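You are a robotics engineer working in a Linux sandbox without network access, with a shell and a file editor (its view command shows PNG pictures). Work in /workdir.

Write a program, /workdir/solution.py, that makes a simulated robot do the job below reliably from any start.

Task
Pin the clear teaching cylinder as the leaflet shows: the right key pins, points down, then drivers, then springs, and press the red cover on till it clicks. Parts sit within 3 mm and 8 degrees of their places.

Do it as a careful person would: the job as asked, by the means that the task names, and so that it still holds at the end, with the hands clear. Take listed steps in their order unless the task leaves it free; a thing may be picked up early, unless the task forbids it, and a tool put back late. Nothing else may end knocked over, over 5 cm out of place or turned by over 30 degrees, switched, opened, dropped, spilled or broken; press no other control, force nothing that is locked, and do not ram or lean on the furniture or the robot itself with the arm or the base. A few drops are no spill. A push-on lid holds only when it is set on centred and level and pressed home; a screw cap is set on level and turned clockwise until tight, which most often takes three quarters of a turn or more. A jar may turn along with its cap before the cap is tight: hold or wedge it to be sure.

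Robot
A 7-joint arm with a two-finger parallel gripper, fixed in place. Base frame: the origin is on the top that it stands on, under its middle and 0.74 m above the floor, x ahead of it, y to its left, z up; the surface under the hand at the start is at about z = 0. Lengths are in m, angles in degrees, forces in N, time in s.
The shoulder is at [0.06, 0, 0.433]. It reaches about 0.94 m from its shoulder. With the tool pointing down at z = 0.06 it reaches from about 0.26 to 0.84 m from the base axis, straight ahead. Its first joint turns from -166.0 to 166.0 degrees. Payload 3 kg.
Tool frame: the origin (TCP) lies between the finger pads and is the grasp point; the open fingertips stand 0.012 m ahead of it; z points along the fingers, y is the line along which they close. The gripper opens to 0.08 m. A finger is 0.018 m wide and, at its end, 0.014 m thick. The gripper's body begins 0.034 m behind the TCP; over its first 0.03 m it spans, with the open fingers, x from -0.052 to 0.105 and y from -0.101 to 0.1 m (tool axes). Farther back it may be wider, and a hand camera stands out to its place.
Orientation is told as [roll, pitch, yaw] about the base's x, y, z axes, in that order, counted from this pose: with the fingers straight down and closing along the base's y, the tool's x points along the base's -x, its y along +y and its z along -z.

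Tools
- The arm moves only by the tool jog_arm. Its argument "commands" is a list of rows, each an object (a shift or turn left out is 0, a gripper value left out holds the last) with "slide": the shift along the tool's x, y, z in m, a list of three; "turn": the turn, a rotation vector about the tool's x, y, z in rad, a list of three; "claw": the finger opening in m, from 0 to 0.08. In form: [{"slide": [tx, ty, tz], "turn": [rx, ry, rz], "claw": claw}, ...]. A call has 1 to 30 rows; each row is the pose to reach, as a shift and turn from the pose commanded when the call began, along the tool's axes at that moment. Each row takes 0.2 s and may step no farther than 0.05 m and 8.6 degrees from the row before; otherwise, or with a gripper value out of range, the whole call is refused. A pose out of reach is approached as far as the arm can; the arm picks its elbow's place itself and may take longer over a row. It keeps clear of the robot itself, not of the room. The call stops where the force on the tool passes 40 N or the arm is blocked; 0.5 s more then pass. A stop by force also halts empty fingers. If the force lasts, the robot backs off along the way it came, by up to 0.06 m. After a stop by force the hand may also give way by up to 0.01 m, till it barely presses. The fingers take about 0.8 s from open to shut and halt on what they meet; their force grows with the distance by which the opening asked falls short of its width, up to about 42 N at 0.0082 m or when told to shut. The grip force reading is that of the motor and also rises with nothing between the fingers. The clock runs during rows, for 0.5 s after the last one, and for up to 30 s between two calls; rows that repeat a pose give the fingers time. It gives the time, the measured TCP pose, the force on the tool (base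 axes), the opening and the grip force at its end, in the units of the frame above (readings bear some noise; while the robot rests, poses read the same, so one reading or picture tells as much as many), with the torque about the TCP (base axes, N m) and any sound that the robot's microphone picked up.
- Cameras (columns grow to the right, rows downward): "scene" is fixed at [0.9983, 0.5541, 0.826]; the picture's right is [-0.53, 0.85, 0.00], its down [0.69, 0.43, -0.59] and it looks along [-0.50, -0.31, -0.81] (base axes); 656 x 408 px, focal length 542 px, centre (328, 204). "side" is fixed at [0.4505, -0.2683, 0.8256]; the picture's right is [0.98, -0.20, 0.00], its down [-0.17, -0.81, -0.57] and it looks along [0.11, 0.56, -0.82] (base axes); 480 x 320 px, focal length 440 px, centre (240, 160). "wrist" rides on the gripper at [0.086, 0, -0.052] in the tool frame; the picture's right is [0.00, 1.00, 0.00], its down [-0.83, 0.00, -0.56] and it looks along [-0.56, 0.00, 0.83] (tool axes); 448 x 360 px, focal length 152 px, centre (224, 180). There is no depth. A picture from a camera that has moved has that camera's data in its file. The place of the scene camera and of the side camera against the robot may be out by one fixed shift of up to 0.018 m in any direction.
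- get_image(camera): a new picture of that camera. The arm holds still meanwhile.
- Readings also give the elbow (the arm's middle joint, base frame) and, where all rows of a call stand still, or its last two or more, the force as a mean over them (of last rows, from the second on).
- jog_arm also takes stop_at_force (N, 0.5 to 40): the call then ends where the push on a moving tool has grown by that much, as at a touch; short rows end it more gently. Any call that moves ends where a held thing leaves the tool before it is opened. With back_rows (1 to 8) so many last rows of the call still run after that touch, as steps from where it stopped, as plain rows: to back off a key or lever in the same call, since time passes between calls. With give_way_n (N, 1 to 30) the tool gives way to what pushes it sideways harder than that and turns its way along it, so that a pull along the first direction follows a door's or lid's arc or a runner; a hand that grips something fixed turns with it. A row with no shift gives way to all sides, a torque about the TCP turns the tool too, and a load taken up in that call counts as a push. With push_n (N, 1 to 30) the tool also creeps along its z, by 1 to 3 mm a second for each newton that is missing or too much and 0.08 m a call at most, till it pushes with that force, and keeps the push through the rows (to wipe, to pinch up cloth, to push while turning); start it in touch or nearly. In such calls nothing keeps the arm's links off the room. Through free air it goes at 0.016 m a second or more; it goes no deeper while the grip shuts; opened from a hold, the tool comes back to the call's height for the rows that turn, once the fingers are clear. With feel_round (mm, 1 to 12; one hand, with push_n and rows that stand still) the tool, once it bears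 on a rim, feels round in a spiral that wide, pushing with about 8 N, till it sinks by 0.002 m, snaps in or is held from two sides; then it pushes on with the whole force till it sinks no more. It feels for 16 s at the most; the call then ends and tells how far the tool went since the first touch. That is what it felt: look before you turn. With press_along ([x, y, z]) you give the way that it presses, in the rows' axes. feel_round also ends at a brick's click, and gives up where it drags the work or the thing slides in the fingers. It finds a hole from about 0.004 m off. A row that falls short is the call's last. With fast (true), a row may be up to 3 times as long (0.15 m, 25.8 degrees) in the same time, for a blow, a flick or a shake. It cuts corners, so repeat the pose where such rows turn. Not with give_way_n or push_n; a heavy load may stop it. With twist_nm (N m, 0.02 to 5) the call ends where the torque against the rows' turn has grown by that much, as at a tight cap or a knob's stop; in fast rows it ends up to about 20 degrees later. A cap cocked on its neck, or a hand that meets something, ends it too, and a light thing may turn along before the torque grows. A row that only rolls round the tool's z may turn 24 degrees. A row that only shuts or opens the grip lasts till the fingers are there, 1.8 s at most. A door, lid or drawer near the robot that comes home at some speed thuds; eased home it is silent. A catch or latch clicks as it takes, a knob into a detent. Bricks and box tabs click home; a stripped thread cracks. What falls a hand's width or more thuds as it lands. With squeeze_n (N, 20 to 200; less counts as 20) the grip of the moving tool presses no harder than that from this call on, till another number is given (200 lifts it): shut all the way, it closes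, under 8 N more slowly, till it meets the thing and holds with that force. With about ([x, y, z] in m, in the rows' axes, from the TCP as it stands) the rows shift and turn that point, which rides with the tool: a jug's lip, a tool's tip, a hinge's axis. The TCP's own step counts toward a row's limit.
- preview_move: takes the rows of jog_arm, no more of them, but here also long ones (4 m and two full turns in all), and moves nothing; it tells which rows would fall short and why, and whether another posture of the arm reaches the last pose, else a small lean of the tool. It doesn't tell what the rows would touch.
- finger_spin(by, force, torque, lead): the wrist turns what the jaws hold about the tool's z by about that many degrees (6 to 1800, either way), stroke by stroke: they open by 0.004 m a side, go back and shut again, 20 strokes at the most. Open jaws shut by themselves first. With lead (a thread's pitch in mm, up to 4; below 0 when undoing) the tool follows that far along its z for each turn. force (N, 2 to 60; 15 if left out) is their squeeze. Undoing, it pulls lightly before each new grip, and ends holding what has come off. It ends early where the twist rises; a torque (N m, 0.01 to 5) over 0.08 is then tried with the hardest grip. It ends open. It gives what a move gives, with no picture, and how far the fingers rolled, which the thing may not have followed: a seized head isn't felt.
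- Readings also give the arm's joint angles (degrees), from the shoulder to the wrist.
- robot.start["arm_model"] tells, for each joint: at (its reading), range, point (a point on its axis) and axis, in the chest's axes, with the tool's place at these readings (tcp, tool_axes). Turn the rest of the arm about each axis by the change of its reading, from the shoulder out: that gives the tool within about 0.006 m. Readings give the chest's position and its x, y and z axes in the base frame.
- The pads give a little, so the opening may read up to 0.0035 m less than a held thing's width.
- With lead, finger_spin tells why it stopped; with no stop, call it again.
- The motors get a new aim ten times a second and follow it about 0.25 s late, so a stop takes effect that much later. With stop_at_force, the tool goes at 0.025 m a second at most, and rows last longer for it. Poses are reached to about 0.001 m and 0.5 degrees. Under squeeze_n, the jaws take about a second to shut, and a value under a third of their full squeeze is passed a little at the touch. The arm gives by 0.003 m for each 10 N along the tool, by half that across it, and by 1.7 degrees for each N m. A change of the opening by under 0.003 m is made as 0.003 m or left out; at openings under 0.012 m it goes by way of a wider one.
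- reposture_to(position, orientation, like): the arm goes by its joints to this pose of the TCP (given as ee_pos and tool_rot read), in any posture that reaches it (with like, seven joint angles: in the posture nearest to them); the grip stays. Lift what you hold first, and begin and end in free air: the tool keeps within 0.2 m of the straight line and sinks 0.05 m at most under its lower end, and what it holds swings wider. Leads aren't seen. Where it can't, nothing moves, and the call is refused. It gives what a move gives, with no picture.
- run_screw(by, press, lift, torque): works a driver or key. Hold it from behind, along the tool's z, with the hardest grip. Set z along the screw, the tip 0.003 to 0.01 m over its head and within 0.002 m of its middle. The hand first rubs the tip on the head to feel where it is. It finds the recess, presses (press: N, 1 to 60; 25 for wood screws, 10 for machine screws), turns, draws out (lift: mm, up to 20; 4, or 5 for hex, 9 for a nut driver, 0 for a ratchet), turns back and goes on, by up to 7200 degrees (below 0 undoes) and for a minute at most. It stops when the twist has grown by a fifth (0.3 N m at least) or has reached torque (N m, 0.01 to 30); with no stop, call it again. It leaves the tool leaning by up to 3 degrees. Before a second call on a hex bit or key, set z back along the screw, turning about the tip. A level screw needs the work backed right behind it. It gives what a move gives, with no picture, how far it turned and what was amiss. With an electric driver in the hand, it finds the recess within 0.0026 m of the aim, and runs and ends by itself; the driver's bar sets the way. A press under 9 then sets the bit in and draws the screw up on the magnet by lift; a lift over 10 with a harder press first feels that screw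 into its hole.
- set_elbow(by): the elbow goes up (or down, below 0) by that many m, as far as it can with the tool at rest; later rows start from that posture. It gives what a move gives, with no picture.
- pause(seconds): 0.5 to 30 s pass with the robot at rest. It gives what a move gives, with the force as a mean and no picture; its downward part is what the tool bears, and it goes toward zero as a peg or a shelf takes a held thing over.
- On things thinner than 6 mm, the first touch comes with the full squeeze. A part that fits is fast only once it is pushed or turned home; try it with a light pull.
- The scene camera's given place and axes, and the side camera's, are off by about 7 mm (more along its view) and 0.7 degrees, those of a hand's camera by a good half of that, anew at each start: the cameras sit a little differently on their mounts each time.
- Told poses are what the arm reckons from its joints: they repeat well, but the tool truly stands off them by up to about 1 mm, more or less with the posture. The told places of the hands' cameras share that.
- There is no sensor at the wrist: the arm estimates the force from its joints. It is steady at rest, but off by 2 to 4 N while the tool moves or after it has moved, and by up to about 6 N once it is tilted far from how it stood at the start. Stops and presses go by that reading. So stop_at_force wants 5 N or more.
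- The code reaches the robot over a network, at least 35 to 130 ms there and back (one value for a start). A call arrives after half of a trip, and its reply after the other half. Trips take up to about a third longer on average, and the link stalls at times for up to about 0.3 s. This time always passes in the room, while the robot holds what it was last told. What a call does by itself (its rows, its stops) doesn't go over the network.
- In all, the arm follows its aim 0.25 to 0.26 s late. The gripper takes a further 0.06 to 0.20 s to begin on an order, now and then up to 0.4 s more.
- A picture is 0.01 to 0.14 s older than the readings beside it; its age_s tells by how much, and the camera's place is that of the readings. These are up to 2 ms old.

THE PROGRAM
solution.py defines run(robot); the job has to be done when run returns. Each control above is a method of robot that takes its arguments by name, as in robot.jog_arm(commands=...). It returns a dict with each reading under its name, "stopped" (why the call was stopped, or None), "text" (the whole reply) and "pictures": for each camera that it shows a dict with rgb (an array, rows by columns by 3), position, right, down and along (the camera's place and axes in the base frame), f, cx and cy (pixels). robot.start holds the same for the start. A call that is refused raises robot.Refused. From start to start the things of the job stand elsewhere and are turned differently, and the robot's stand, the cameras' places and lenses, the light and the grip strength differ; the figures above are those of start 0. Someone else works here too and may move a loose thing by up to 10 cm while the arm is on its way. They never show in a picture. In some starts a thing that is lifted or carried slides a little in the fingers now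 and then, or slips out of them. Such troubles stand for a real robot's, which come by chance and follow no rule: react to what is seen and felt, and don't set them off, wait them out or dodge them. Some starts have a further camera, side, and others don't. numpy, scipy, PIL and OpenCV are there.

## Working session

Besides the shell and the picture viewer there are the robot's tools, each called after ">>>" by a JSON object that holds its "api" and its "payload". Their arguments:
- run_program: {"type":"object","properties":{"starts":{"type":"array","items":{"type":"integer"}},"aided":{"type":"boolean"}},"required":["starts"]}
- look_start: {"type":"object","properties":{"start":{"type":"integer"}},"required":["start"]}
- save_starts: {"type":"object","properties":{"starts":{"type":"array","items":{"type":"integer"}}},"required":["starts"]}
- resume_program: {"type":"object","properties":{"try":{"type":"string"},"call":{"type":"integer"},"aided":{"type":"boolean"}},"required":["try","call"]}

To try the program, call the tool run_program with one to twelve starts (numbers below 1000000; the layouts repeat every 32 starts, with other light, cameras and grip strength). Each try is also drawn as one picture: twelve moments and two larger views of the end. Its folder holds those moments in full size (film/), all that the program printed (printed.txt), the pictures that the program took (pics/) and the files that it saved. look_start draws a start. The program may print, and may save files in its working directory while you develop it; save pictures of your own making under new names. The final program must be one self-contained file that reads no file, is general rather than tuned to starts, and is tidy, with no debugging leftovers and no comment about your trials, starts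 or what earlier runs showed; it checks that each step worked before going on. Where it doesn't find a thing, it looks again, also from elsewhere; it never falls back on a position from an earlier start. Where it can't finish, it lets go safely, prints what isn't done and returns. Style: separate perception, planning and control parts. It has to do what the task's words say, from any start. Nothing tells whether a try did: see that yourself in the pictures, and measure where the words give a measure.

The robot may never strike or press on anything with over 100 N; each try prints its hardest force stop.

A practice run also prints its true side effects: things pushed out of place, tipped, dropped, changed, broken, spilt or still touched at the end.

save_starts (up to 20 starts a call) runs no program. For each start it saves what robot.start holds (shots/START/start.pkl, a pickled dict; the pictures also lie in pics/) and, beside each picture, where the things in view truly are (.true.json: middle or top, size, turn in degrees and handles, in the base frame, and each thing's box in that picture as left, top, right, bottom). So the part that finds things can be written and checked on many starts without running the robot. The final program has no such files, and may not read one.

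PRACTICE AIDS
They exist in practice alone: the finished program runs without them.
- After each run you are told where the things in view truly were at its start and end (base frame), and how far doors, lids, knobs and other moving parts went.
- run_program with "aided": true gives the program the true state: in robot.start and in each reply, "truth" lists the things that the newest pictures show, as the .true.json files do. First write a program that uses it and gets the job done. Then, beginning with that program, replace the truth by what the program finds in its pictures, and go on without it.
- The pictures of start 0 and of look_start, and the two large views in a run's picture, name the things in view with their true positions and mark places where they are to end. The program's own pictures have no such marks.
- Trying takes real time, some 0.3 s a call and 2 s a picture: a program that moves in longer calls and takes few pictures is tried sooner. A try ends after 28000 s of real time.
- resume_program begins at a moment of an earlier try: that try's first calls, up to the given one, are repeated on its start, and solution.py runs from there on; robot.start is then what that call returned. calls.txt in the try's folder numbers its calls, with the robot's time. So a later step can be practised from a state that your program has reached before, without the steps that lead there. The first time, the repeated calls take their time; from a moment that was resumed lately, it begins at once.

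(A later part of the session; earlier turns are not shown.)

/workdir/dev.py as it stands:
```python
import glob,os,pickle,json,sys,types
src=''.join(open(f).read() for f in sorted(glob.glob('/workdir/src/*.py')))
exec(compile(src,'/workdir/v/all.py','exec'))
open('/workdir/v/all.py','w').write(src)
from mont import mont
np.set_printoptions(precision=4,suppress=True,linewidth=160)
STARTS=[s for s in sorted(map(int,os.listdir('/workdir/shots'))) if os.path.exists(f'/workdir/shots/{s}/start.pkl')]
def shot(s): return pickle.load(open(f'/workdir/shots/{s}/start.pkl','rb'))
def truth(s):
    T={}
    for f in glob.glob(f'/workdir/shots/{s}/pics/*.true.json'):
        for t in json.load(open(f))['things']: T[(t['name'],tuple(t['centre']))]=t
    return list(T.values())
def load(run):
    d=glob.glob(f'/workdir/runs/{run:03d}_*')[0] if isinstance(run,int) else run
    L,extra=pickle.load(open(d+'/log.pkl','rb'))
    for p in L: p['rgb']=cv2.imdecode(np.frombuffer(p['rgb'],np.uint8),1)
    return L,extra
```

```bash
cd /workdir && cat src/e_cover.py src/m_plan.py; cat data.py
```

```text
# ---- The cover ----------------------------------------------------------------

# By about how much the cover may be off a guess: along its axes, then about them.
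ANYHOW = np.array([0.010, 0.010, 0.005, 0.15, 0.05, 0.10])


def leeway_against(cover, normal, slide, spin):
    """The same for a cover that bears on a flat face, on which it may only slide and spin."""
    bearing = np.abs(normal @ cover.axes).round()
    return np.r_[slide * (1 - 0.9 * bearing), spin * (0.1 + 0.9 * bearing)]


def redness(rgb, full):
    """From 0 for the picture's usual colour to 1 where red stands out by the share `full`."""
    share = (rgb[..., 0] - rgb[..., 1]) / (rgb[..., 0] + rgb[..., 1] + 10)
    return np.clip((share - np.median(share[rgb[..., 0] > 0])) / full, 0, 1)


def search_cover(views, centre, half, floor=0.0):
    """Roughly, the cover in a patch, lying flat or on its side at about a height; None if it isn't there."""
    chart, found = Chart(centre, half, 0.003), []
    for roll, size in ((0.0, COVER_SIZE), (-np.pi / 2, COVER_SIZE[[0, 2, 1]])):
        red = redness(mosaic(views, chart, floor + size[2])[0], 0.25)
        score, place = find_boards(chart, red, size[:2], 1)[0]
        found.append((score, rolled(Solid(place.at((floor + size[2] / 2) * UP), place.axes), roll)))
    score, cover = max(found, key=lambda pair: pair[0])
    return cover if score > 0.3 else None


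def fit_cover(views, guess, leeway):
    """The cover near a guess; None if it isn't there."""
    coarse = [100 * redness(view.rgb, 0.14) for view in views]
    fine = [view.rgb[..., 0] - view.rgb[..., 1:].mean(2) for view in views]
    stages = (coarse, 14, 4.0), (coarse, 6, 1.5), (fine, 2, 0.6), (fine, 1.5, 0.3)
    cover, misses = fit_outline(views, stages, guess, COVER_CORNERS, leeway)
    return cover if (misses < 0.8).mean() > 0.7 else None


def fit_on_table(views, guess):
    """The cover on the bare table: as guessed, or else rolled on to its next side."""
    covers = (fit_cover(views, cover, leeway_against(cover, UP, 0.010, 0.10))
              for cover in (guess, settled(rolled(guess, np.pi / 2))))
    return next(filter(None, covers), None)


def fit_in_hand(view, guess, pose):
    """The held cover, as it may have slid or tipped in the fingers."""
    return (fit_cover([view], guess, leeway_against(guess, pose.axes[:, 1], 0.003, 0.04))
            or fit_cover([view], guess, ANYHOW))


def hollowness(view, cover, side):
    """How much one of the cover's broad faces darkens or brightens just inside its rim."""
    rim, normals = rectangle_rim(COVER_SIZE, 0.003, 0.008)
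    wall, inside = (cover.at(rim - share * COVER_WALL * normals + side * COVER_SIZE[2] / 2 * UP) for share in (0.6, 1.5))
    steps = np.log((view.sample(view.rgb, wall)[:, 0] + 5) / (view.sample(view.rgb, inside)[:, 0] + 5))
    return np.median(np.r_[np.abs(steps[view.sees(wall) & view.sees(inside)]), 0.0])


def refit_cover(view, guess):
    """The cover where it has been put down or has fallen, with its closed face told from its hollow."""
    is_on_table = guess.centre[2] < extent(guess, UP) / 2 + 0.002
    cover = (is_on_table and fit_on_table([view], guess)) or fit_cover([view], guess, ANYHOW)
    if cover is None or stands_on_end(cover):
        return cover
    facing = unit(view.origin - cover.centre) @ cover.axes[:, 2]
    if abs(facing) > 0.4 and (hollowness(view, cover, np.sign(facing)) > 0.12) == (facing > 0):
        return rolled(cover, np.pi)
    return cover


# =============================================================================
# Planning
# =============================================================================

FINGERS_DOWN = np.diag([-1.0, 1.0, -1.0])
FINGER_REACH, FINGER_HALF_WIDTH, FINGER_THICKNESS = 0.012, 0.009, 0.014
CAMERA_PLACE = np.array([0.086, 0.0, -0.052])
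CAMERA_AXES = turn("zy", np.radians([90, -34.2]))
FOREARM = np.array([(0, -0.02, 0.064), (0, 0.03, 0.064), (0, 0.08, 0.064),  # balls: back from the wrist, aside, radius
                    (0.07, 0.08, 0.06), (0.14, 0.06, 0.06), (0.21, 0.02, 0.07), (0.28, 0, 0.07), (0.36, 0, 0.11)])
POST = ((-0.200, 0.135, 0.103), (-0.115, 0.218, 0.900))     # corners of the post behind the arm,
STAND = (((-0.220, -0.145, 0.066), (0.149, 0.218, 0.103)),  # of the slab that both are bolted to,
         ((-0.100, -0.100, 0.000), (0.100, 0.100, 0.066)),  # of its foot
         ((-0.090, -0.080, 0.103), (0.135, 0.080, 0.330)))  # and of the arm's base
CLEAR_OF_POST = np.radians([75, -15, 0, 140, 0, 55, 0])  # a plain posture, with the hand high
TRAVEL_Z = 0.18                            # a held part clears the cylinder with the TCP this high
APPROACH = 0.035                           # from so far above a grasp the camera takes its last look
SWINGS = np.radians([0, -45, 45, -90, 90, -135, 135, 180])
TOURS = ((1.0, 0.0), (1.4, 0.5), (0.75, -1.0), (1.2, -0.5))  # how wide each goes, and how the hand is turned
HANDY = 0.9                                # a grasp of the cover that costs less is near its middle and upright


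@dataclass
class Pose:
    """A pose of the tool.  Pitch above zero raises the camera's side; yaw is not wrapped."""
    p: np.ndarray
    yaw: float
    pitch: float = 0.0
    roll: float = 0.0

    @property
    def axes(self):
        return turn("xyz", [self.roll, self.pitch, self.yaw]) @ FINGERS_DOWN

    def at(self, local):
        return np.asarray(local) @ self.axes.T + self.p

    def local(self, points):
        return (np.asarray(points) - self.p) @ self.axes

    def moved(self, shift):
        return replace(self, p=self.p + shift)

    def at_height(self, z):
        return replace(self, p=np.array([self.p[0], self.p[1], z]))

    def is_like(self, other):
        return np.linalg.norm(self.p - other.p) < 0.02 and np.trace(self.axes.T @ other.axes) > 2.93

    def placing(self, local, point):
        """The pose with these axes that has a point of the tool at a given place."""
        return replace(self, p=point - self.axes @ local)

    def gripping(self, part, gap):
        """A part in the tool's frame, once the fingers have shut on its sides or on its ends."""
        across = np.array([0.0, 1.0, 0.0]) if gap > 2.6 * RADIUS else np.array([1.0, 0.0, 1.0])
        axis = unit((part.axis @ self.axes + 1e-9) * across)
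        return replace(part, centre=self.local(part.centre) * [1, 0, 1], axis=axis)

    def carrying(self, solid):
        """Where a solid that is given in the tool's frame is."""
        return Solid(self.at(solid.centre), self.axes @ solid.axes)

    def relative(self, solid):
        return Solid(self.local(solid.centre), self.axes.T @ solid.axes)

    def towards(self, other, step, angle_step):
        """Evenly spaced poses from here (left out) to another pose."""
        start, end = (np.r_[q.p, q.yaw, q.pitch, q.roll] for q in (self, other))
        way = end - start
        count = int(max(np.linalg.norm(way[:3]) / step, np.linalg.norm(way[3:]) / angle_step)) + 1
        return [Pose(x[:3], *x[3:]) for x in start + way * np.arange(1, count + 1)[:, None] / count]


class Kinematics:
    """The arm's joints, from the model that the robot gives."""

    def __init__(self, start):
        model, chest = start["arm_model"], np.array(start["chest axes"]).T
        origin = np.array(start["chest position"])
        self.zero, self.limits = np.radians(model["at"]), np.radians(model["range"])
        self.points = np.array(model["point"]) @ chest.T + origin
        self.axes = unit(np.array(model["axis"]) @ chest.T)
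        self.tcp, self.tool = chest @ model["tcp"] + origin, chest @ np.array(model["tool_axes"]).T

    def bearing(self, point):
        """The direction of a point, seen from the first joint."""
        return np.arctan2(point[1] - self.points[0, 1], point[0] - self.points[0, 0])

    def unwound(self, pose):
        """The same pose, with its yaw counted so that the last joint lies within its range."""
        middle = self.bearing(pose.p) - self.limits[6].mean()
        return replace(pose, yaw=middle + wrap(pose.yaw - middle))

    def forward(self, joints):
        turns = Rotation.from_rotvec(self.axes * (joints - self.zero)[:, None]).as_matrix()
        rotation, shift, points, axes = np.eye(3), np.zeros(3), [], []
        for point, axis, step in zip(self.points, self.axes, turns):
            points.append(rotation @ point + shift)
            axes.append(rotation @ axis)
            shift, rotation = shift + rotation @ (point - step @ point), rotation @ step
        return rotation @ self.tcp + shift, rotation @ self.tool, np.array(points), np.array(axes)

    def too_far(self, pose):
        """Whether the wrist can't get to a pose even with the arm stretched."""
        shoulder, elbow, wrist = self.points[[1, 3, 5]]
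        near, far = (wrist - self.tcp) @ self.tool, pose.local(shoulder)
        needed = np.hypot(np.hypot(*far[:2]) - np.hypot(*near[:2]), far[2] - near[2])
        return needed > np.linalg.norm(elbow - shoulder) + np.linalg.norm(wrist - elbow)

    def solve(self, pose, spare=0.1, start=None):
        """Joint angles for a pose, with some turn to spare in the last; None if there are none.

        They are those of the plain posture, elbow up; or, from a start, those that a straight move ends with.
        """
        if self.too_far(pose):
            return None
        bearing, goal = self.bearing(pose.p), pose.axes
        joints = np.array([bearing, 0.7, 0.0, 2.0, 0.0, 0.5, bearing - pose.yaw]) if start is None else start
        shares = np.array([1, 1, 0.4 if start is None else 1, 1, 1, 1, 1])
        low, high = self.limits[:, 0] + 0.05, self.limits[:, 1] - 0.05
        low[3], low[6], high[6] = np.radians(36), low[6] + spare, high[6] - spare
        for _ in range(40):
            joints = np.clip(joints, low, high)
            tcp, tool, points, axes = self.forward(joints)
            error = np.r_[pose.p - tcp, 0.3 * Rotation.from_matrix(goal @ tool.T).as_rotvec()]
            if np.linalg.norm(error) < 3e-4:
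                return joints
            jacobian = np.r_[np.cross(axes, tcp - points).T, 0.3 * axes.T] * shares
            step = jacobian.T @ np.linalg.solve(jacobian @ jacobian.T + 1e-4 * np.eye(6), error)
            joints = joints + step * shares * min(1.0, 0.4 / np.abs(step).max())
        return None

    def links(self, joints):
        """Balls (centres, radii) that hold the wrist and the forearm."""
        _, _, points, axes = self.forward(joints)
        return points[4] + FOREARM[:, :2] @ [-axes[4], axes[5]], FOREARM[:, 2]

    def self_motion(self, pose, start, end, halvings=4):
        """Postures that lead to another one while the tool stays at a pose; None if there are none."""
        first, middle, last = (self.forward(joints)[0] for joints in (start, (start + end) / 2, end))
        if np.linalg.norm(middle - (first + last) / 2) < 0.005:
            return [end]
        between = self.solve(pose, 0.0, (start + end) / 2) if halvings else None
        if between is None:
            return None
        halves = [self.self_motion(pose, *pair, halvings - 1) for pair in ((start, between), (between, end))]
        return halves[0] + halves[1] if all(halves) else None

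    def way_to_plain(self, pose, joints):
        """Postures that untwist the arm.  A wrist that has flipped swings round with the shoulder drawn back."""
        plain, shares = self.solve(pose, 0.0), np.linspace(0, 1, 8)[1:, None]
        if plain is None or np.abs(plain - joints).max() < np.radians(12):
            return []
        swing = joints + shares * (plain - joints) - 0.25 * np.sin(np.pi * shares) * np.eye(7)[1]
        return self.self_motion(pose, joints, plain) or list(swing)

    def way_off_post(self, joints):
        """If the post stands in the crook of the elbow, postures that open it and come back over the shoulder."""
        crook = np.r_[self.links(joints)[0], self.points[:1]][:, :2]
        if cv2.pointPolygonTest(crook.astype(np.float32), np.mean(POST, 0)[:2].tolist(), False) < 0:
            return []
        opened = np.r_[joints[:3], np.radians(45), joints[4:]]
        stops = [joints, opened, opened * [1, 1, 0, 1, 0, 1, 1], CLEAR_OF_POST]
        return [posture for pair in zip(stops, stops[1:]) for posture in np.linspace(*pair, 5)[1:]]


def box_surface(low, high, spacing):
    """Points on the faces of a box."""
    counts = np.ceil((np.array(high) - low) / spacing).astype(int) + 1
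    cells = np.indices(counts).reshape(3, -1).T
    cells = cells[((cells == 0) | (cells == counts - 1)).any(1)]
    return low + cells / (counts - 1) * (np.array(high) - low)


HAND_BODY = np.concatenate([box_surface(*box) for box in (
    ((-0.020, -0.102, -0.050), (0.020, 0.102, -0.034), 0.010),  # palm
    ((-0.032, -0.104, -0.125), (0.032, 0.104, -0.050), 0.018),
    ((-0.053, -0.017, -0.083), (-0.025, 0.017, -0.045), 0.010),  # block on its back
    ((0.070, -0.015, -0.084), (0.106, 0.015, -0.047), 0.010),   # camera
    ((0.030, -0.010, -0.095), (0.070, 0.010, -0.065), 0.015),
    ((-0.075, -0.075, -0.150), (0.050, 0.050, -0.105), 0.025),  # wrist
    ((-0.050, -0.050, -0.270), (0.050, 0.050, -0.150), 0.025))])
FINGER = np.concatenate([
    box_surface((-FINGER_HALF_WIDTH, 0, -0.009), (FINGER_HALF_WIDTH, FINGER_THICKNESS, FINGER_REACH), 0.004),
    box_surface((-0.010, 0.010, -0.019), (0.010, 0.021, -0.009), 0.006),
    box_surface((-0.011, 0.012, -0.034), (0.011, 0.027, -0.019), 0.008)])


def finger_points(gap):
    finger = FINGER + [0, gap / 2, 0]
    return np.r_[finger, finger * [1, -1, 1]]


SMALL_LOAD = finger_points(0.03)
COVER_SURFACE = box_surface(-COVER_SIZE / 2, COVER_SIZE / 2, 0.011)


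def cover_load(held):
    """Points, in the tool's frame, on the held cover and the fingers."""
    return np.r_[finger_points(COVER_SIZE[1]), held.at(COVER_SURFACE)]


class Obstacles:
    """Boxes, and round bars along a box's x axis, that the arm has to keep off."""

    def __init__(self):
        self.centres, self.axes, self.halves = np.zeros((0, 3)), np.zeros((0, 3, 3)), np.zeros((0, 3))
        self.is_round = np.zeros(0, bool)

    def add(self, centre, axes, size, is_round=False):
        self.centres, self.axes = np.r_[self.centres, [centre]], np.r_[self.axes, [axes]]
        self.halves, self.is_round = np.r_[self.halves, [np.array(size) / 2]], np.r_[self.is_round, is_round]

    def add_bar(self, centre, axes, length, radius):
        self.add(centre, axes, [length, 2 * radius, 2 * radius], is_round=True)

    def add_block(self, place, size, height):
        self.add(place.at([0, 0, height / 2]), place.axes, [size[0], size[1], height])

    def distances(self, points, which=slice(None)):
        """For each point, how far off the nearest obstacle is (below zero inside one)."""
        local, bars = np.abs((points - self.centres[which, None]) @ self.axes[which]), self.is_round[which]
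        local[bars, :, 1], local[bars, :, 2] = np.hypot(local[bars, :, 1], local[bars, :, 2]), 0.0
        local -= self.halves[which, None]
        distance = np.linalg.norm(np.maximum(local, 0), axis=2) + np.minimum(local.max(2), 0)
        return distance.min(0, initial=1.0)

    def clearance(self, points, enough=0.025):
        """The least distance of the points from the obstacles, if it is under `enough`."""
        low, high = points.min(0), points.max(0)
        extents = (np.abs(self.axes) @ self.halves[..., None])[..., 0]
        near = (np.abs(self.centres - (low + high) / 2) < extents + (high - low) / 2 + enough).all(1)
        return min(self.distances(points, near).min(), enough)


from dev import *
def tpose(p): r,pi,y=np.radians(p['tool_rot']);return Pose(np.array(p['ee_pos']),y,pi,r)
def hv(p,m): return hand_view(p,tpose(p),p['finger_gap'],m)
C=pickle.load(open('v/cals.pkl','rb'));F=pickle.load(open('v/fix.pkl','rb'))
C2=pickle.load(open('v/cals2.pkl','rb')) if os.path.exists('v/cals2.pkl') else {}
def tpart(t):
    k=t['name'].split()[0];k={'brass':'driver','pin':'spring'}.get(k,k)
    p=Part(k,np.array(t['centre']),score=1.)
    if t['tilt']>20: p.axis=heading(np.radians(t["yaw"]+90))
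    return p
def tparts(T): return [tpart(t) for t in T if 'cover' not in t['name']]
def lev(p): return p and Solid(p.at([0,0,.008]),p.axes)
def survey(s):
    d,m,c=C[s];f=F[s];L,_=load(d)
    B=Bench(Flat(*c),Flat(*f['leaflet']),[Flat(*t) for t in f['trays']],[Flat(*t) for t in f['strips']],lev(Flat(*f['cover'])),tparts(truth(s)))
    W=[p for p in L if p['cam']=='wrist']
    V=[hv(p,m) for p in W]
    return B,V,W
def decoys(B):
    t=B.trays[0]
    if t.local([B.cylinder.x,B.cylinder.y,0])[1]<0: t=t.reversed()
    return [Part('orange',t.at([-.066,.027,.004+.0095])),Part('pink',t.at([.044,-.022,.004+.0185]))]
def full(s,run='011'):
    L,E=load(f'runs/{run}_start{s}')
    B=Bench(Flat(*E['cyl']),Flat(*E['leaflet']),[Flat(*t) for t in E['trays']],[Flat(*t) for t in E['strips']],None,tparts(truth(s)))
    m,c=C2[s,run];B.cylinder=Flat(*c)
    return B,[p for p in L if p['cam']=='wrist'],m
def jobrun(run,s):
    L,E=load(f'runs/{run}_start{s}');f=lambda x:x and Flat(*x)
    return Bench(f(E['cyl']),f(E['leaflet']),[f(t) for t in E['trays']],[f(t) for t in E['strips']],lev(f(E.get('cover')))),L,E['mount']
def calls(L,a,b): return [p for p in L if a<p['call']<=b and p['cam']=='wrist']
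def draw(v,parts,half=45,at=None):
    im=np.clip(v.rgb,0,255).astype(np.uint8);k=4;im=cv2.resize(im,None,fx=k,fy=k,interpolation=cv2.INTER_CUBIC)
    for p,c in zip(parts,((255,0,255),(0,255,0),(0,255,255))):
        pts=p.solid.at(p.corners()) if isinstance(p,Part) else p.at(COVER_CORNERS)
        cv2.polylines(im,[cv2.convexHull(((v.project(pts)+.5)*k).round().astype(np.int32))],True,c)
    x,y=(v.project(parts[0].centre if at is None else at)*k).astype(int);h=half*k
    im=cv2.copyMakeBorder(im,h,h,h,h,cv2.BORDER_CONSTANT);return im[max(y,0):y+2*h,max(x,0):x+2*h]
```

```bash
cd /workdir && cat src/a_head.py; ls runs/037_start34 runs/037_start34/film
```

```text
"""Pin a clear teaching cylinder: key pins, drivers, springs, then the cover.

The file has four parts: the shapes of the things, perception, planning and
control.  Lengths are in metres, angles in radians unless a name says otherwise.
"""
import itertools
import re
from dataclasses import dataclass, field, replace
from functools import cached_property

import cv2
import numpy as np
from scipy import ndimage
from scipy.optimize import least_squares, minimize
from scipy.spatial.transform import Rotation

# =============================================================================
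# Shapes of the things
# =============================================================================

# The cylinder's frame: x runs from the key's bow along the row of chambers.
TOP_Z = 0.128                        # the face with the chambers' mouths
SHEAR_Z = 0.081                      # where the right key pins end
PITCH = 0.021
OUTLINE = np.array([0.1225, 0.025])  # the white line round that face
RING_RADIUS = 0.0093                 # the brass ring round each mouth
PLATE_SIZE, PLATE_X = np.array([0.194, 0.109]), -0.012
BOW_CENTRE, BOW_RADIUS = np.array([-0.099, 0.0, 0.049]), 0.033
BARREL_CENTRE, BARREL_LENGTH, BARREL_RADIUS = np.array([0.0, 0.0, 0.050]), 0.134, 0.039
BOARD_Z = 0.010                      # height of the plate, the tray and the strips

TABLE_EDGE_Y = -0.25

TRAY_SIZE = np.array([0.180, 0.102])
STRIP_SIZE = np.array([0.211, 0.044])
SOCKET_Z = 0.004                     # floor of the sockets in the tray and the strips
COVER_SIZE = np.array([0.131, 0.033, 0.016])
COVER_CORNERS = np.array(list(itertools.product((-1, 1), repeat=3))) * COVER_SIZE / 2
COVER_WALL = 0.003
COVER_SEAT_Z = 0.129                 # its middle, once it is down over the cylinder's top
LEAFLET_SIZE, LEAFLET_LEAN = np.array([0.420, 0.297]), np.radians(30)

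RADIUS = 0.007                       # of all pins and springs
POINT_LENGTH, POINT_RADIUS, BEVEL = 0.0042, 0.0028, 0.0013
LENGTH = {"orange": 0.019, "red": 0.022, "yellow": 0.025, "green": 0.028, "blue": 0.031,
          "purple": 0.034, "pink": 0.037, "driver": 0.022, "spring": 0.024}
KEY_PINS = ("green", "red", "purple", "yellow", "blue")  # the leaflet's order, from the bow

HUE = {"red": -3, "orange": 22, "driver": 40, "yellow": 50, "green": 146,  # degrees
       "blue": -141, "purple": -86, "pink": -25}

UP = np.array([0.0, 0.0, 1.0])


def unit(v):
    return v / np.linalg.norm(v, axis=-1, keepdims=True)


def turn(axis, angle):
    """Rotation matrix about a named axis."""
    return Rotation.from_euler(axis, angle).as_matrix()


def heading(yaw):
    return np.array([np.cos(yaw), np.sin(yaw), 0.0])


def wrap(angle, period=2 * np.pi):
    return (angle + period / 2) % period - period / 2


def grid(*axes):
    return np.array(list(itertools.product(*axes)), float)


CIRCLE = np.array([heading(angle) for angle in np.radians(np.arange(0, 360, 15))])


@dataclass
class Flat:
    """The place of a thing that rests level."""
    x: float
    y: float
    yaw: float

    @property
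    def axes(self):
        return turn("z", self.yaw)

    def at(self, local):
        """Base frame places of points given in the thing's frame."""
        return np.asarray(local, float) @ self.axes.T + [self.x, self.y, 0.0]

    def local(self, points):
        return (np.asarray(points, float) - [self.x, self.y, 0.0]) @ self.axes

    def covers(self, point, size):
        return bool((np.abs(self.local(point)[:2]) < size[:2] / 2).all())

    def reversed(self):
        return Flat(self.x, self.y, wrap(self.yaw + np.pi))


@dataclass
class Solid:
    """The place of a thing that may lean: its middle and its axes."""
    centre: np.ndarray
    axes: np.ndarray

    def at(self, local):
        return np.asarray(local) @ self.axes.T + self.centre

    def changed(self, change):
        """Shifted along and turned about its own axes."""
        return Solid(self.at(change[:3]), self.axes @ Rotation.from_rotvec(change[3:6]).as_matrix())

    def moved(self, shift):
        return Solid(self.centre + shift, self.axes)

    @property
    def flat(self):
        return Flat(*self.centre[:2], np.arctan2(self.axes[1, 0], self.axes[0, 0]))


@dataclass(eq=False)
class Part:
    """A pin or a spring.  Its axis runs from the end that goes in first to the other."""
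    kind: str
    centre: np.ndarray
    axis: np.ndarray = field(default_factory=UP.copy)
    score: float = 0.0  # how well it fits the pictures
    yellowness: float = 0.0
    is_doubtful: bool = False  # which end is its point could not be seen

    @property
    def length(self):
        return LENGTH[self.kind]

    @property
    def stands(self):
        return self.axis[2] > 0.99

    @property
    def lies(self):
        return abs(self.axis[2]) < 0.1

    @property
    def leans(self):
        return not self.stands and not self.lies

    @property
    def half_height(self):
        return self.length / 2 * abs(self.axis[2]) + RADIUS * np.hypot(*self.axis[:2])

    @property
    def foot(self):
        return self.centre - self.axis * self.length / 2

    @property
    def head(self):
        return self.centre + self.axis * self.length / 2

    @property
    def axes(self):
        across = unit(np.cross(UP, self.axis) + [0, 1e-9, 0])
        return np.c_[np.cross(across, self.axis), across, self.axis]

    @property
    def solid(self):
        return Solid(self.centre, self.axes)

    def corners(self, sunk=0.0):
        """Points in its own frame that span the part, but for what is sunk in a socket."""
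        half, bevel = self.length / 2, 0.0008 if self.kind == "spring" else BEVEL
        rings = [(RADIUS - bevel, half), (RADIUS, half - bevel)]
        if sunk or self.kind in ("driver", "spring"):
            rings += [(RADIUS, max(sunk, bevel) - half), (RADIUS - bevel, sunk - half)]
        else:
            rings += [(RADIUS, POINT_LENGTH - half), (POINT_RADIUS, -half)]
        return np.concatenate([radius * CIRCLE + z * UP for radius, z in rings])

    def covers(self, point):
        """Whether a point lies so near, seen from above, that no other part can be there."""
        along = np.clip((point - self.centre) @ self.axis, -self.length / 2, self.length / 2)
        return np.linalg.norm((self.centre + along * self.axis - point)[:2]) < 1.6 * RADIUS

    def moved(self, shift):
        return replace(self, centre=self.centre + shift)

    def swung(self, about_vertical, upward=0.0):
        tipped = self.axes @ turn("y", -upward)[:, 2]
        return replace(self, axis=turn("z", about_vertical) @ tipped)

    def reversed(self):
        return replace(self, axis=-self.axis)


def chamber(index, z=TOP_Z):
    """A point on a chamber's axis, in the cylinder's frame."""
    return np.array([(index - 2) * PITCH, 0.0, z])


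def seated(kind, index, cylinder):
    """A part where it belongs, in a chamber."""
    head = SHEAR_Z + {"driver": LENGTH["driver"], "spring": LENGTH["driver"] + LENGTH["spring"]}.get(kind, 0.0)
    return Part(kind, cylinder.at(chamber(index, head - LENGTH[kind] / 2)))


# The cover's frame: x runs along it, z out of its closed face.

def extent(cover, direction):
    """The cover's size along that of its axes which is nearest to a direction."""
    return COVER_SIZE[np.abs(direction @ cover.axes).argmax()]


def is_face_up(cover):
    return cover.axes[2, 2] > 0.7


def stands_on_end(cover):
    return abs(cover.axes[2, 0]) > 0.7


def rolled(cover, angle):
    return cover.changed(np.array([0, 0, 0, angle, 0, 0]))


def settled(cover):
    """The cover as it would rest on the bare table, on the side that is lowest now."""
    index = np.abs(cover.axes[2]).argmax()
    top = cover.axes[:, index] * np.sign(cover.axes[2, index])
    righting = Rotation.from_rotvec(unit(np.cross(top, UP) + 1e-12) * np.arccos(min(top[2], 1.0)))
    return Solid(np.r_[cover.centre[:2], COVER_SIZE[index] / 2], righting.as_matrix() @ cover.axes)


def is_down(cover, cylinder):
    """Whether the cover has slipped over the cylinder's top on all sides."""
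    rim = cylinder.local(cover.at(COVER_CORNERS[::2]))
    return np.abs(rim[:, :2].mean(0)).max() < 0.007 and TOP_Z - 0.012 < rim[:, 2].max() < TOP_Z - 0.002


@dataclass
class Bench:
    """What is known of the things on the table."""
    cylinder: Flat
    leaflet: Flat = None
    trays: list = field(default_factory=list)
    strips: list = field(default_factory=list)
    cover: Solid = None
    parts: list = field(default_factory=list)
    guesses: list = field(default_factory=list)       # what else looks a bit like a spring
    failed_poses: list = field(default_factory=list)  # where the hand did not get to

    def forget(self, part):
        (self.parts if part in self.parts else self.guesses).remove(part)

    @property
    def dark_boards(self):
        """(place, size) of the cylinder's plate and the tray."""
        plate = Flat(*self.cylinder.at([PLATE_X, 0, 0])[:2], self.cylinder.yaw)
        return [(plate, PLATE_SIZE)] + [(tray, TRAY_SIZE) for tray in self.trays]

    @property
    def boards(self):
        return self.dark_boards + [(strip, STRIP_SIZE) for strip in self.strips]

    def resting(self, part):
        """The part at the height that it has on the table, on a board or in a socket."""
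        floor = 0.0
        for index, (place, size) in enumerate(self.boards):
            if place.covers(part.centre, size):
                floor = SOCKET_Z if index and not part.lies else BOARD_Z
        return part.moved((floor + part.half_height - part.centre[2]) * UP)


runs/037_start34:
calls.txt
film
film.png
log.pkl
out.txt
pics
printed.txt
solution.py
spy.txt

runs/037_start34/film:
00_0s.png
01_44s.png
02_110s.png
03_174s.png
04_243s.png
05_355s.png
06_488s.png
07_672s.png
08_878s.png
09_1110s.png
10_1315s.png
11_1481s.png
```

View /workdir/runs/037_start34/film.png

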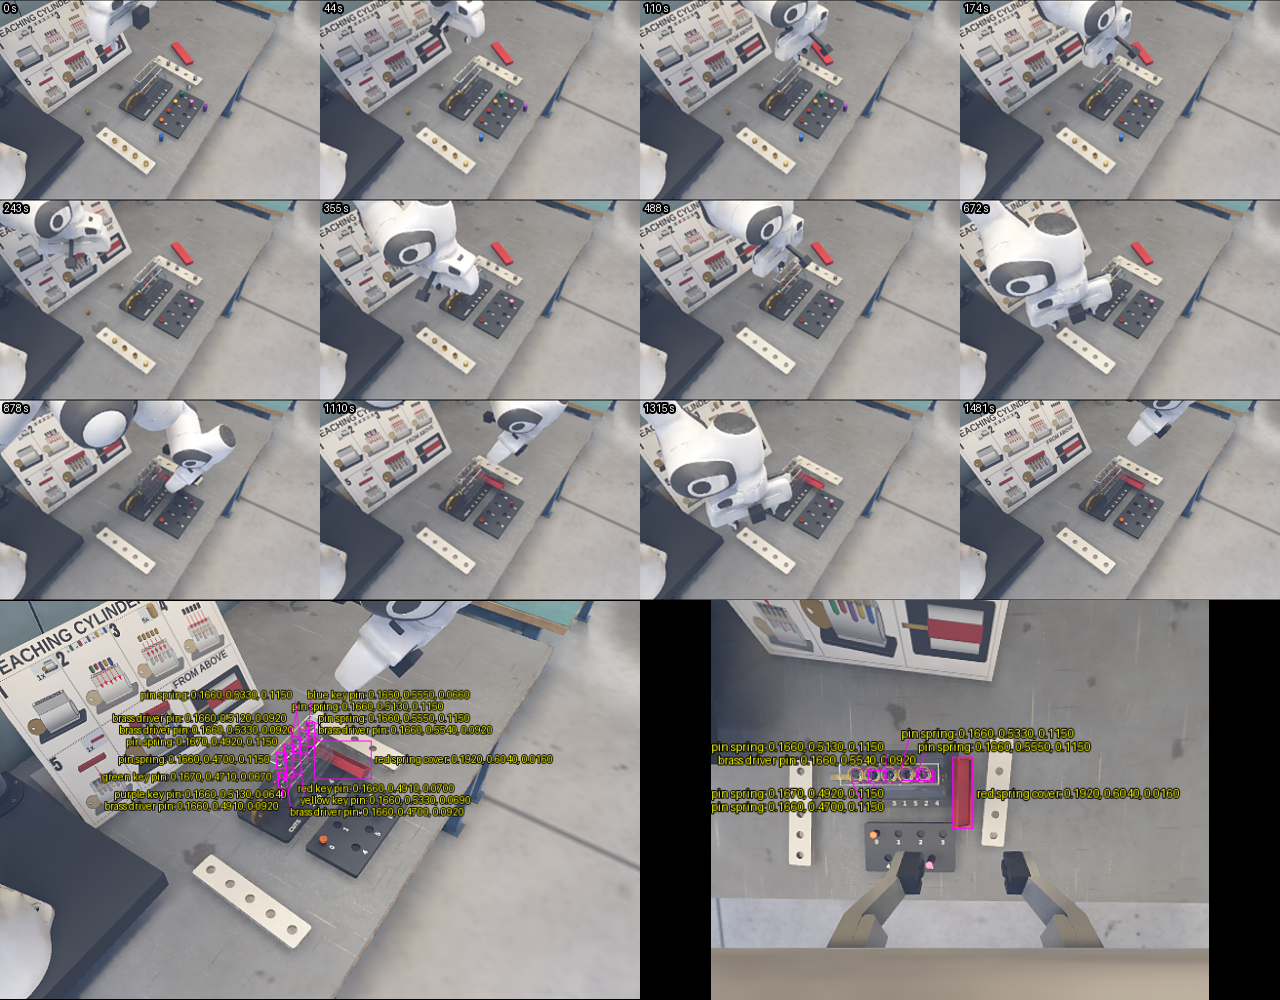

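```bash
cd /workdir && sed -n 455,500p runs/037_start34/calls.txt | cut -c1-200; grep -n "" runs/037_start34/out.txt | tail -n 120 | head -n 50 | cut -c1-260; cat body.py body_t.py
```

```text
455 799.6 s jog_arm
456 799.7 s get_image
457 802.7 s jog_arm
458 804.4 s jog_arm
459 806.4 s jog_arm
460 808.2 s jog_arm
461 809.0 s jog_arm
462 810.6 s jog_arm
463 811.6 s jog_arm
464 812.7 s reposture_to
465 813.8 s reposture_to
466 815.0 s jog_arm
467 815.1 s get_image
468 819.2 s jog_arm
469 820.4 s reposture_to
470 820.5 s get_image
471 822.1 s jog_arm
472 822.2 s get_image
473 824.0 s jog_arm
474 824.1 s get_image
475 826.1 s jog_arm
476 827.2 s reposture_to
477 827.3 s get_image
478 829.1 s jog_arm
479 829.2 s get_image
480 830.8 s jog_arm
481 830.9 s get_image
482 832.5 s jog_arm
483 833.8 s reposture_to
484 833.8 s get_image
485 835.8 s jog_arm
486 835.9 s get_image
487 839.5 s jog_arm
488 841.0 s reposture_to
489 843.2 s jog_arm
490 843.3 s get_image
491 846.8 s jog_arm
492 848.0 s reposture_to
493 851.4 s jog_arm
494 852.5 s reposture_to
495 853.6 s jog_arm
496 853.7 s get_image
497 875.9 s jog_arm
498 877.5 s jog_arm
499 877.6 s get_image
500 879.3 s jog_arm
141: fetch #348-359 spring 4 -> None
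142: let_go #359-362 -> None
143: tour #362-390 -> [10]
144: survey #390-390 [10] -> None F(166.6 513.4 90.4) S(159.1 765.5 8.0|0.0 0.0 149.1) 1 2 orange(274.3 435.9 13.5 0.49) pink(325.1 544.8 22.5 0.25) spring_-161^40(229.0 519.4 13.3 0.40)
145: all_on_table #390-390 spring -> False
146:  check_cylinder #391-391  -> None F(166.6 513.4 90.4)
147:  check_cylinder #394-394  -> None F(166.6 513.3 90.7)
148: is_in #390-394 spring 4 -> False
149: clear_top #394-413 spring -> False
150:  approach #413-420 pinch[spring_-161^40(229.0 519.4 13.3 0.40) P(225.4 518.6 29.0|177 -24 0) g36] spring_-161^40(229.0 519.4 13.3 0.40) -> pinch[spring_-162^32(228.4 519.1 12.9 0.75) P(224.8 518.3 28.7|177 -24 0) g36] err [ 0.3 -1.1 -0.1] pin sp
151:  take #420-422 pinch[spring_-162^32(228.4 519.1 12.9 0.75) P(224.8 518.3 28.7|177 -24 0) g36] -> spring_180^-10(8.6 -0.0 13.1 0.75)
152:  lay_down #423-428 spring_180^-10(8.6 -0.0 13.1 0.75) -> True
153:  approach #428-437 opt[spring_41(318.3 365.0 7.0 0.75) P(326.1 371.9 17.0|41 37 0) g28] spring_-139(318.3 365.0 7.0 0.75) -> opt[spring_40(320.6 364.2 7.0 0.83) P(328.7 370.8 17.0|40 37 0) g28] err [0.1 0.4 0.1] pin sp
154:  take #437-439 opt[spring_40(320.6 364.2 7.0 0.83) P(328.7 370.8 17.0|40 37 0) g28] -> spring_-180^-37(2.9 -0.0 14.6 0.83)
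155: fetch #413-440 spring 4 -> spring_-180^-37(2.9 -0.0 14.6 0.83)
156:  check_cylinder #448-448  -> None F(166.6 513.3 90.7) inhand [ 3.   0.1 15.1] tilt 1
157: insert #440-452 spring_-180^-37(2.9 -0.0 14.6 0.83) 4 -> True
158:  check_cylinder #453-453  -> None F(166.6 513.3 90.7)
159: is_in #452-453 spring 4 -> True
160:fill #348-453 spring 4 -> None
161:   approach_cover #453-456 P(159.1 765.5 16.0|149 0 0) 0.0480 -> P(159.2 764.9 16.6|149 0 0) S(159.2 764.9 8.6|-0.0 0.4 149.3) true [0.159, 0.764, 0.008] yaw 149.0 tilt 0 z [0.0, 0.016]
162:  take_cover #453-459 opt[None P(159.1 765.5 16.0|149 0 0) g48] -> S(0.2 0.0 7.7|-179.8 -0.5 179.9)
163:    move #459-460 P(221.6 514.0 180.0|91 -0 -0) -> False P(207.4 571.8 179.7|104 -1 -0) [0.7, 1.0, 0.5] the held thing left the tool
164:   travel #459-460 P(221.6 514.0 180.0|91 -0 -0) -> False
165:  seat_cover #459-460 S(0.2 0.0 7.7|-179.8 -0.5 179.9) -> None
166:  let_go #460-463 -> None
167: move_cover #453-463 -> None
168:  tour #467-496 -> [10]
169:  survey #496-496 [10] -> None F(166.6 513.3 90.7) S(192.0 603.8 8.0|0.0 0.0 0.0) 1 2 orange(274.5 436.8 13.5 0.53) pink(323.8 544.1 22.5 0.28)
170: find_cover #463-496 -> None S(192.0 603.8 8.0|0.0 0.0 0.0) true [0.192, 0.604, 0.016] yaw 179.0 tilt 147 z [0.0, 0.031]
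171:   approach_cover #496-499 P(231.0 603.8 18.9|0 30 0) 0.0480 -> None S(192.5 604.9 15.8|149.7 -0.2 -1.0) true [0.192, 0.604, 0.016] yaw 179.0 tilt 147 z [0.0, 0.031]
172:  take_cover #496-499 opt[None P(231.0 603.8 18.9|0 30 0) g48] -> None
173:  let_go #499-500 -> None
174: move_cover #496-500 -> None
175:  let_go #500-501 -> None
176: move_cover #500-501 -> None
177:  tour #505-531 -> [10]
178:  survey #531-531 [10] -> None F(166.6 513.3 90.7) S(192.1 603.7 8.0|0.0 0.0 -0.0) 1 2 orange(275.3 437.2 13.5 0.57) pink(324.9 546.0 22.5 0.35) green_-31^37(-163.5 980.8 18.6 0.22)
179: find_cover #501-531 -> None S(192.1 603.7 8.0|0.0 0.0 -0.0) true [0.192, 0.604, 0.016] yaw 179.0 tilt 147 z [0.0, 0.031]
180:   approach_cover #531-534 P(231.1 603.7 18.9|-0 30 0) 0.0480 -> None S(192.7 604.0 20.3|-1.8 0.1 -0.9) true [0.192, 0.604, 0.016] yaw 179.0 tilt 147 z [0.0, 0.031]
181:  take_cover #531-534 opt[None P(231.1 603.7 18.9|-0 30 0) g48] -> None
182:  let_go #534-535 -> None
183: move_cover #531-535 -> None
184:   approach_cover #535-543 P(230.4 603.4 30.6|179 -20 0) 0.0480 -> None S(192.6 604.9 16.4|-30.0 -0.1 -1.1) true [0.192, 0.604, 0.016] yaw 179.0 tilt 147 z [0.0, 0.031]
185:  take_cover #535-543 opt[None P(230.4 603.4 30.6|179 -20 0) g48] -> None
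186:  let_go #543-544 -> None
187: move_cover #535-544 -> None
188:   approach_cover #544-551 P(229.0 604.2 25.9|-1 10 0) 0.0480 -> None S(192.7 605.0 15.9|148.1 0.0 -0.8) true [0.192, 0.604, 0.016] yaw 179.0 tilt 147 z [0.0, 0.031]
189:  take_cover #544-551 opt[None P(229.0 604.2 25.9|-1 10 0) g48] -> None
190:  let_go #551-552 -> None
main=run
def run(robot): dev_run(robot,main)
def main(robot):
    job=Job(robot);job.steps=[]
    job.prepare()
    side=int(abs(robot.start['ee_pos'][0])*1e4)%3
    say('WRONG STATE',['down','side','side2'][side])
    orig=Planner.turning_grasps
    def odd(self,cover):
        if not stands_on_end(cover): return orig(self,cover)
        top=[-cover.axes[:,2],cover.axes[:,1],-cover.axes[:,1]][side];o=[]
        for slant in np.radians([45,37,30,-22,-28]):
            point=cover.centre+(COVER_SIZE[0]/2-.016)*UP+(tips_below(slant)-.014+extent(cover,top)/2)*top
            pitch=quarter_turned(slant);pose=Pose(point,np.arctan2(top[1],top[0])+np.pi*(pitch<0),pitch)
            o.append(self.option(pose,extent(cover,pose.axes[:,1])+.015,abs(slant-np.pi/4)/2))
        return o
    Planner.turning_grasps=odd
    for i in range(8):
        c=job.bench.cover
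        if c is None: job.find_cover();continue
        if not is_face_up(c) and not stands_on_end(c): break
        r=job.planner(c).cover_turn(c) or job.planner(c).cover_shift(rolled(c,np.pi))
        if r and not stands_on_end(r[1]) and not stands_on_end(c): r=(r[0],rolled(r[1],np.pi))
        if r is None: job.drag_cover(*job.planner(c).cover_drag(c,None));continue
        h=job.take_cover(r[0])
        if h: job.set_cover_down(h,r[1])
        job.let_go()
    Planner.turning_grasps=orig
    say('NOW');job.bench.cover=None
    job.put_cover_on();job.stand_clear();print('done')
def run(robot): dev_run(robot,main)
```

```bash
cd /workdir && cat src/p_arm.py; grep -n "is_face_up\|settled(\|extent(" src/*.py | cut -c1-170; cat t87.py; cat ed.py
```

```text
# =============================================================================
# Control
# =============================================================================

class Arm:
    """Moves the tool by absolute poses and takes pictures."""

    def __init__(self, robot):
        self.robot, self.reading = robot, robot.start
        self.kinematics = Kinematics(robot.start)
        self.mount = np.zeros(6)
        self.has_clicked = False

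    @property
    def pose(self):
        roll, pitch, yaw = np.radians(self.reading["tool_rot"])
        return self.kinematics.unwound(Pose(np.array(self.reading["ee_pos"]), yaw, pitch, roll))

    @property
    def gap(self):
        return self.reading["finger_gap"]

    def follow(self, poses, claw=None, **options):
        """Go through poses, one in each row.  False if the arm was stopped."""
        start = self.pose
        rows = [{"slide": start.local(pose.p).tolist(),
                 "turn": Rotation.from_matrix(start.axes.T @ pose.axes).as_rotvec().tolist(),
                 **({} if claw is None else {"claw": claw})} for pose in poses]
        self.reading = self.robot.jog_arm(commands=rows, **options)
        self.has_clicked |= bool(re.search(r"heard:.*(snap|click)", self.reading["text"]))
        return not self.reading["stopped"]

    def move(self, *goals, step=0.04, **options):
        """Go from pose to pose in straight lines.  False if the arm didn't get there."""
        poses = [self.pose]
        for goal in goals:
            poses += poses[-1].towards(goal, step, np.radians(7.5)) + [goal]
        del poses[0]
        while poses:
            turned = np.cumsum([0] + [abs(b.yaw - a.yaw) + abs(b.pitch - a.pitch) for a, b in zip(poses, poses[1:30])])
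            count = np.searchsorted(turned, np.radians(100))
            if not self.follow(poses[:count], **options) or np.linalg.norm(self.pose.p - poses[count - 1].p) > 0.006:
                return False
            del poses[:count]
            if poses:
                self.straighten()
                poses[:1] = self.pose.towards(poses[0], step, np.radians(7.5))
        return True

    @property
    def joints(self):
        return np.radians(self.reading["joint angles"])

    def take_postures(self, postures):
        """Go by the joints from posture to posture, as far as the robot finds a way."""
        for joints in postures:
            tcp, tool, _, _ = self.kinematics.forward(joints)
            angles = Rotation.from_matrix(tool @ FINGERS_DOWN).as_euler("xyz", degrees=True)
            try:
                self.reading = self.robot.reposture_to(position=tcp.tolist(), orientation=angles.tolist(),
                                                       like=np.degrees(joints).tolist())
            except self.robot.Refused:
                return
            if self.reading["stopped"]:
                return

    def straighten(self):
        """Straight moves twist the arm bit by bit; in free air, this takes it back to its plain posture."""
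        if self.pose.p[2] > TRAVEL_Z - 0.03:
            self.take_postures(self.kinematics.way_to_plain(self.pose, self.joints))

    def untangle(self):
        """Get the arm into its plain posture, wherever it has started."""
        self.take_postures(self.kinematics.way_off_post(self.joints))
        self.straighten()

    def lower(self, goal, force=5, step=0.0015):
        """Go straight down to a pose, gently.  False if the tool met something before."""
        return self.move(goal.at_height(self.pose.p[2] - 0.0005), goal, step=step, stop_at_force=force)

    def bear_down(self, poses, push, **options):
        """Go through poses while pushing straight down."""
        return self.follow(poses, push_n=push, press_along=(self.pose.axes.T @ -UP).tolist(), **options)

    def feel_round(self, width, push):
        self.bear_down([self.pose] * 3, push, feel_round=width)

    def grip(self, claw, **options):
        self.follow([self.pose], claw, **options)

    def shoot(self):
        """A picture from the hand, with the pose and the opening that go with it."""
        return self.robot.get_image(camera="wrist")["pictures"]["wrist"], self.pose, self.gap

    def look(self):
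        return hand_view(*self.shoot(), self.mount)

    def look_from_room(self):
        """New views from the fixed cameras."""
        cameras = [name for name in ("scene", "side") if name in self.robot.start["pictures"]]
        return [View(self.robot.get_image(camera=name)["pictures"][name]) for name in cameras]


src/a_head.py:211:def extent(cover, direction):
src/a_head.py:216:def is_face_up(cover):
src/a_head.py:228:def settled(cover):
src/e_cover.py:42:              for cover in (guess, settled(rolled(guess, np.pi / 2))))
src/e_cover.py:62:    is_on_table = guess.centre[2] < extent(guess, UP) / 2 + 0.002
src/n_plan.py:235:        options, width, top = [], extent(cover, cover.flat.axes[:, 1]), extent(cover, UP) / 2
src/n_plan.py:253:            point += (extent(cover, top) / 2 - 0.014 + tips_below(slant)) * top
src/n_plan.py:256:            options.append(self.option(pose, extent(cover, pose.axes[:, 1]) + 0.015, abs(slant - np.pi / 4) / 2))
src/n_plan.py:262:        turned, options, rated = settled(replace(grasp.pose, pitch=pitch).carrying(held)), [], []
src/n_plan.py:273:            after = self.cover_grasp(place) if is_face_up(place) else self.best(self.turning_grasps(place))
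src/q_job.py:354:        return held if self.holds(extent(cover, pose.axes[:, 1])) and self.lift() else None
src/q_job.py:415:        if is_face_up(cover):
from data import *
import time
rng=np.random.default_rng(int(sys.argv[1]))
def f(c):
    k=np.abs(c.axes[2]).argmax();l=B.cylinder.local(c.centre)
    return '%s(%.2f %.2f)'%(['end','side','up' if c.axes[2,2]>0 else 'down'][k],l[0],l[1])
for s in [s for s in C if s in F and s in STARTS][int(sys.argv[1])::2]:
    B,_,_=survey(s);B.parts=decoys(B);K=Kinematics(shot(s));c0=B.cover
    for ang in (np.pi,np.pi/2):
        while True:
            c=settled(rolled(Solid(c0.centre+np.r_[rng.normal(0,.02,2),0],turn('z',rng.normal(0,.4))@c0.axes),ang))
            B.cover=None
            if obstacles_on(B).clearance(c.at(box_surface(-COVER_SIZE/2,COVER_SIZE/2,.01))*[1,1,0]+.009*UP)>.005: break
        B.cover=c;o=[f(c)];t=time.time()
        for i in range(6):
            P=Planner(K,B,B.cover)
            if is_face_up(B.cover): g=P.cover_grasp(B.cover);o.append('cost %.2f'%g.cost);break
            r=P.cover_turn(B.cover) or P.cover_shift(B.cover)
            if r is None:
                d=P.cover_drag(B.cover,None)
                if d is None: o.append('STUCK');break
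                B.cover=B.cover.moved((d[1].p-d[0].p)*[.8,.8,0]);o.append('drag');continue
            g,pl=r;pose=P.bringing(g.pose.relative(B.cover),pl)
            own=Obstacles();own.add(B.cover.centre,B.cover.axes,COVER_SIZE)
            B.cover=pl;o.append('[%.0f>%.0f sw%.0f c%.1f own%.0f]'%(*np.degrees([g.pose.pitch,pose.pitch,pose.yaw-g.pose.yaw]),g.cost,1e3*own.clearance(g.pose.at(HAND_BODY))));o.append(f(pl))
        print(s,*o,'%.0fs'%(time.time()-t),flush=True)
def sub(f,a,b,n=1):
    f='/workdir/src/'+f if '/' not in f else f
    s=open(f).read();assert s.count(a)>=1,(f,a);open(f,'w').write(s.replace(a,b,n))
def cut(f,a,b,new):
    f='/workdir/src/'+f if '/' not in f else f
    s=open(f).read();i=s.index(a);j=s.index(b,i) if b else len(s);open(f,'w').write(s[:i]+new+s[j:])
```

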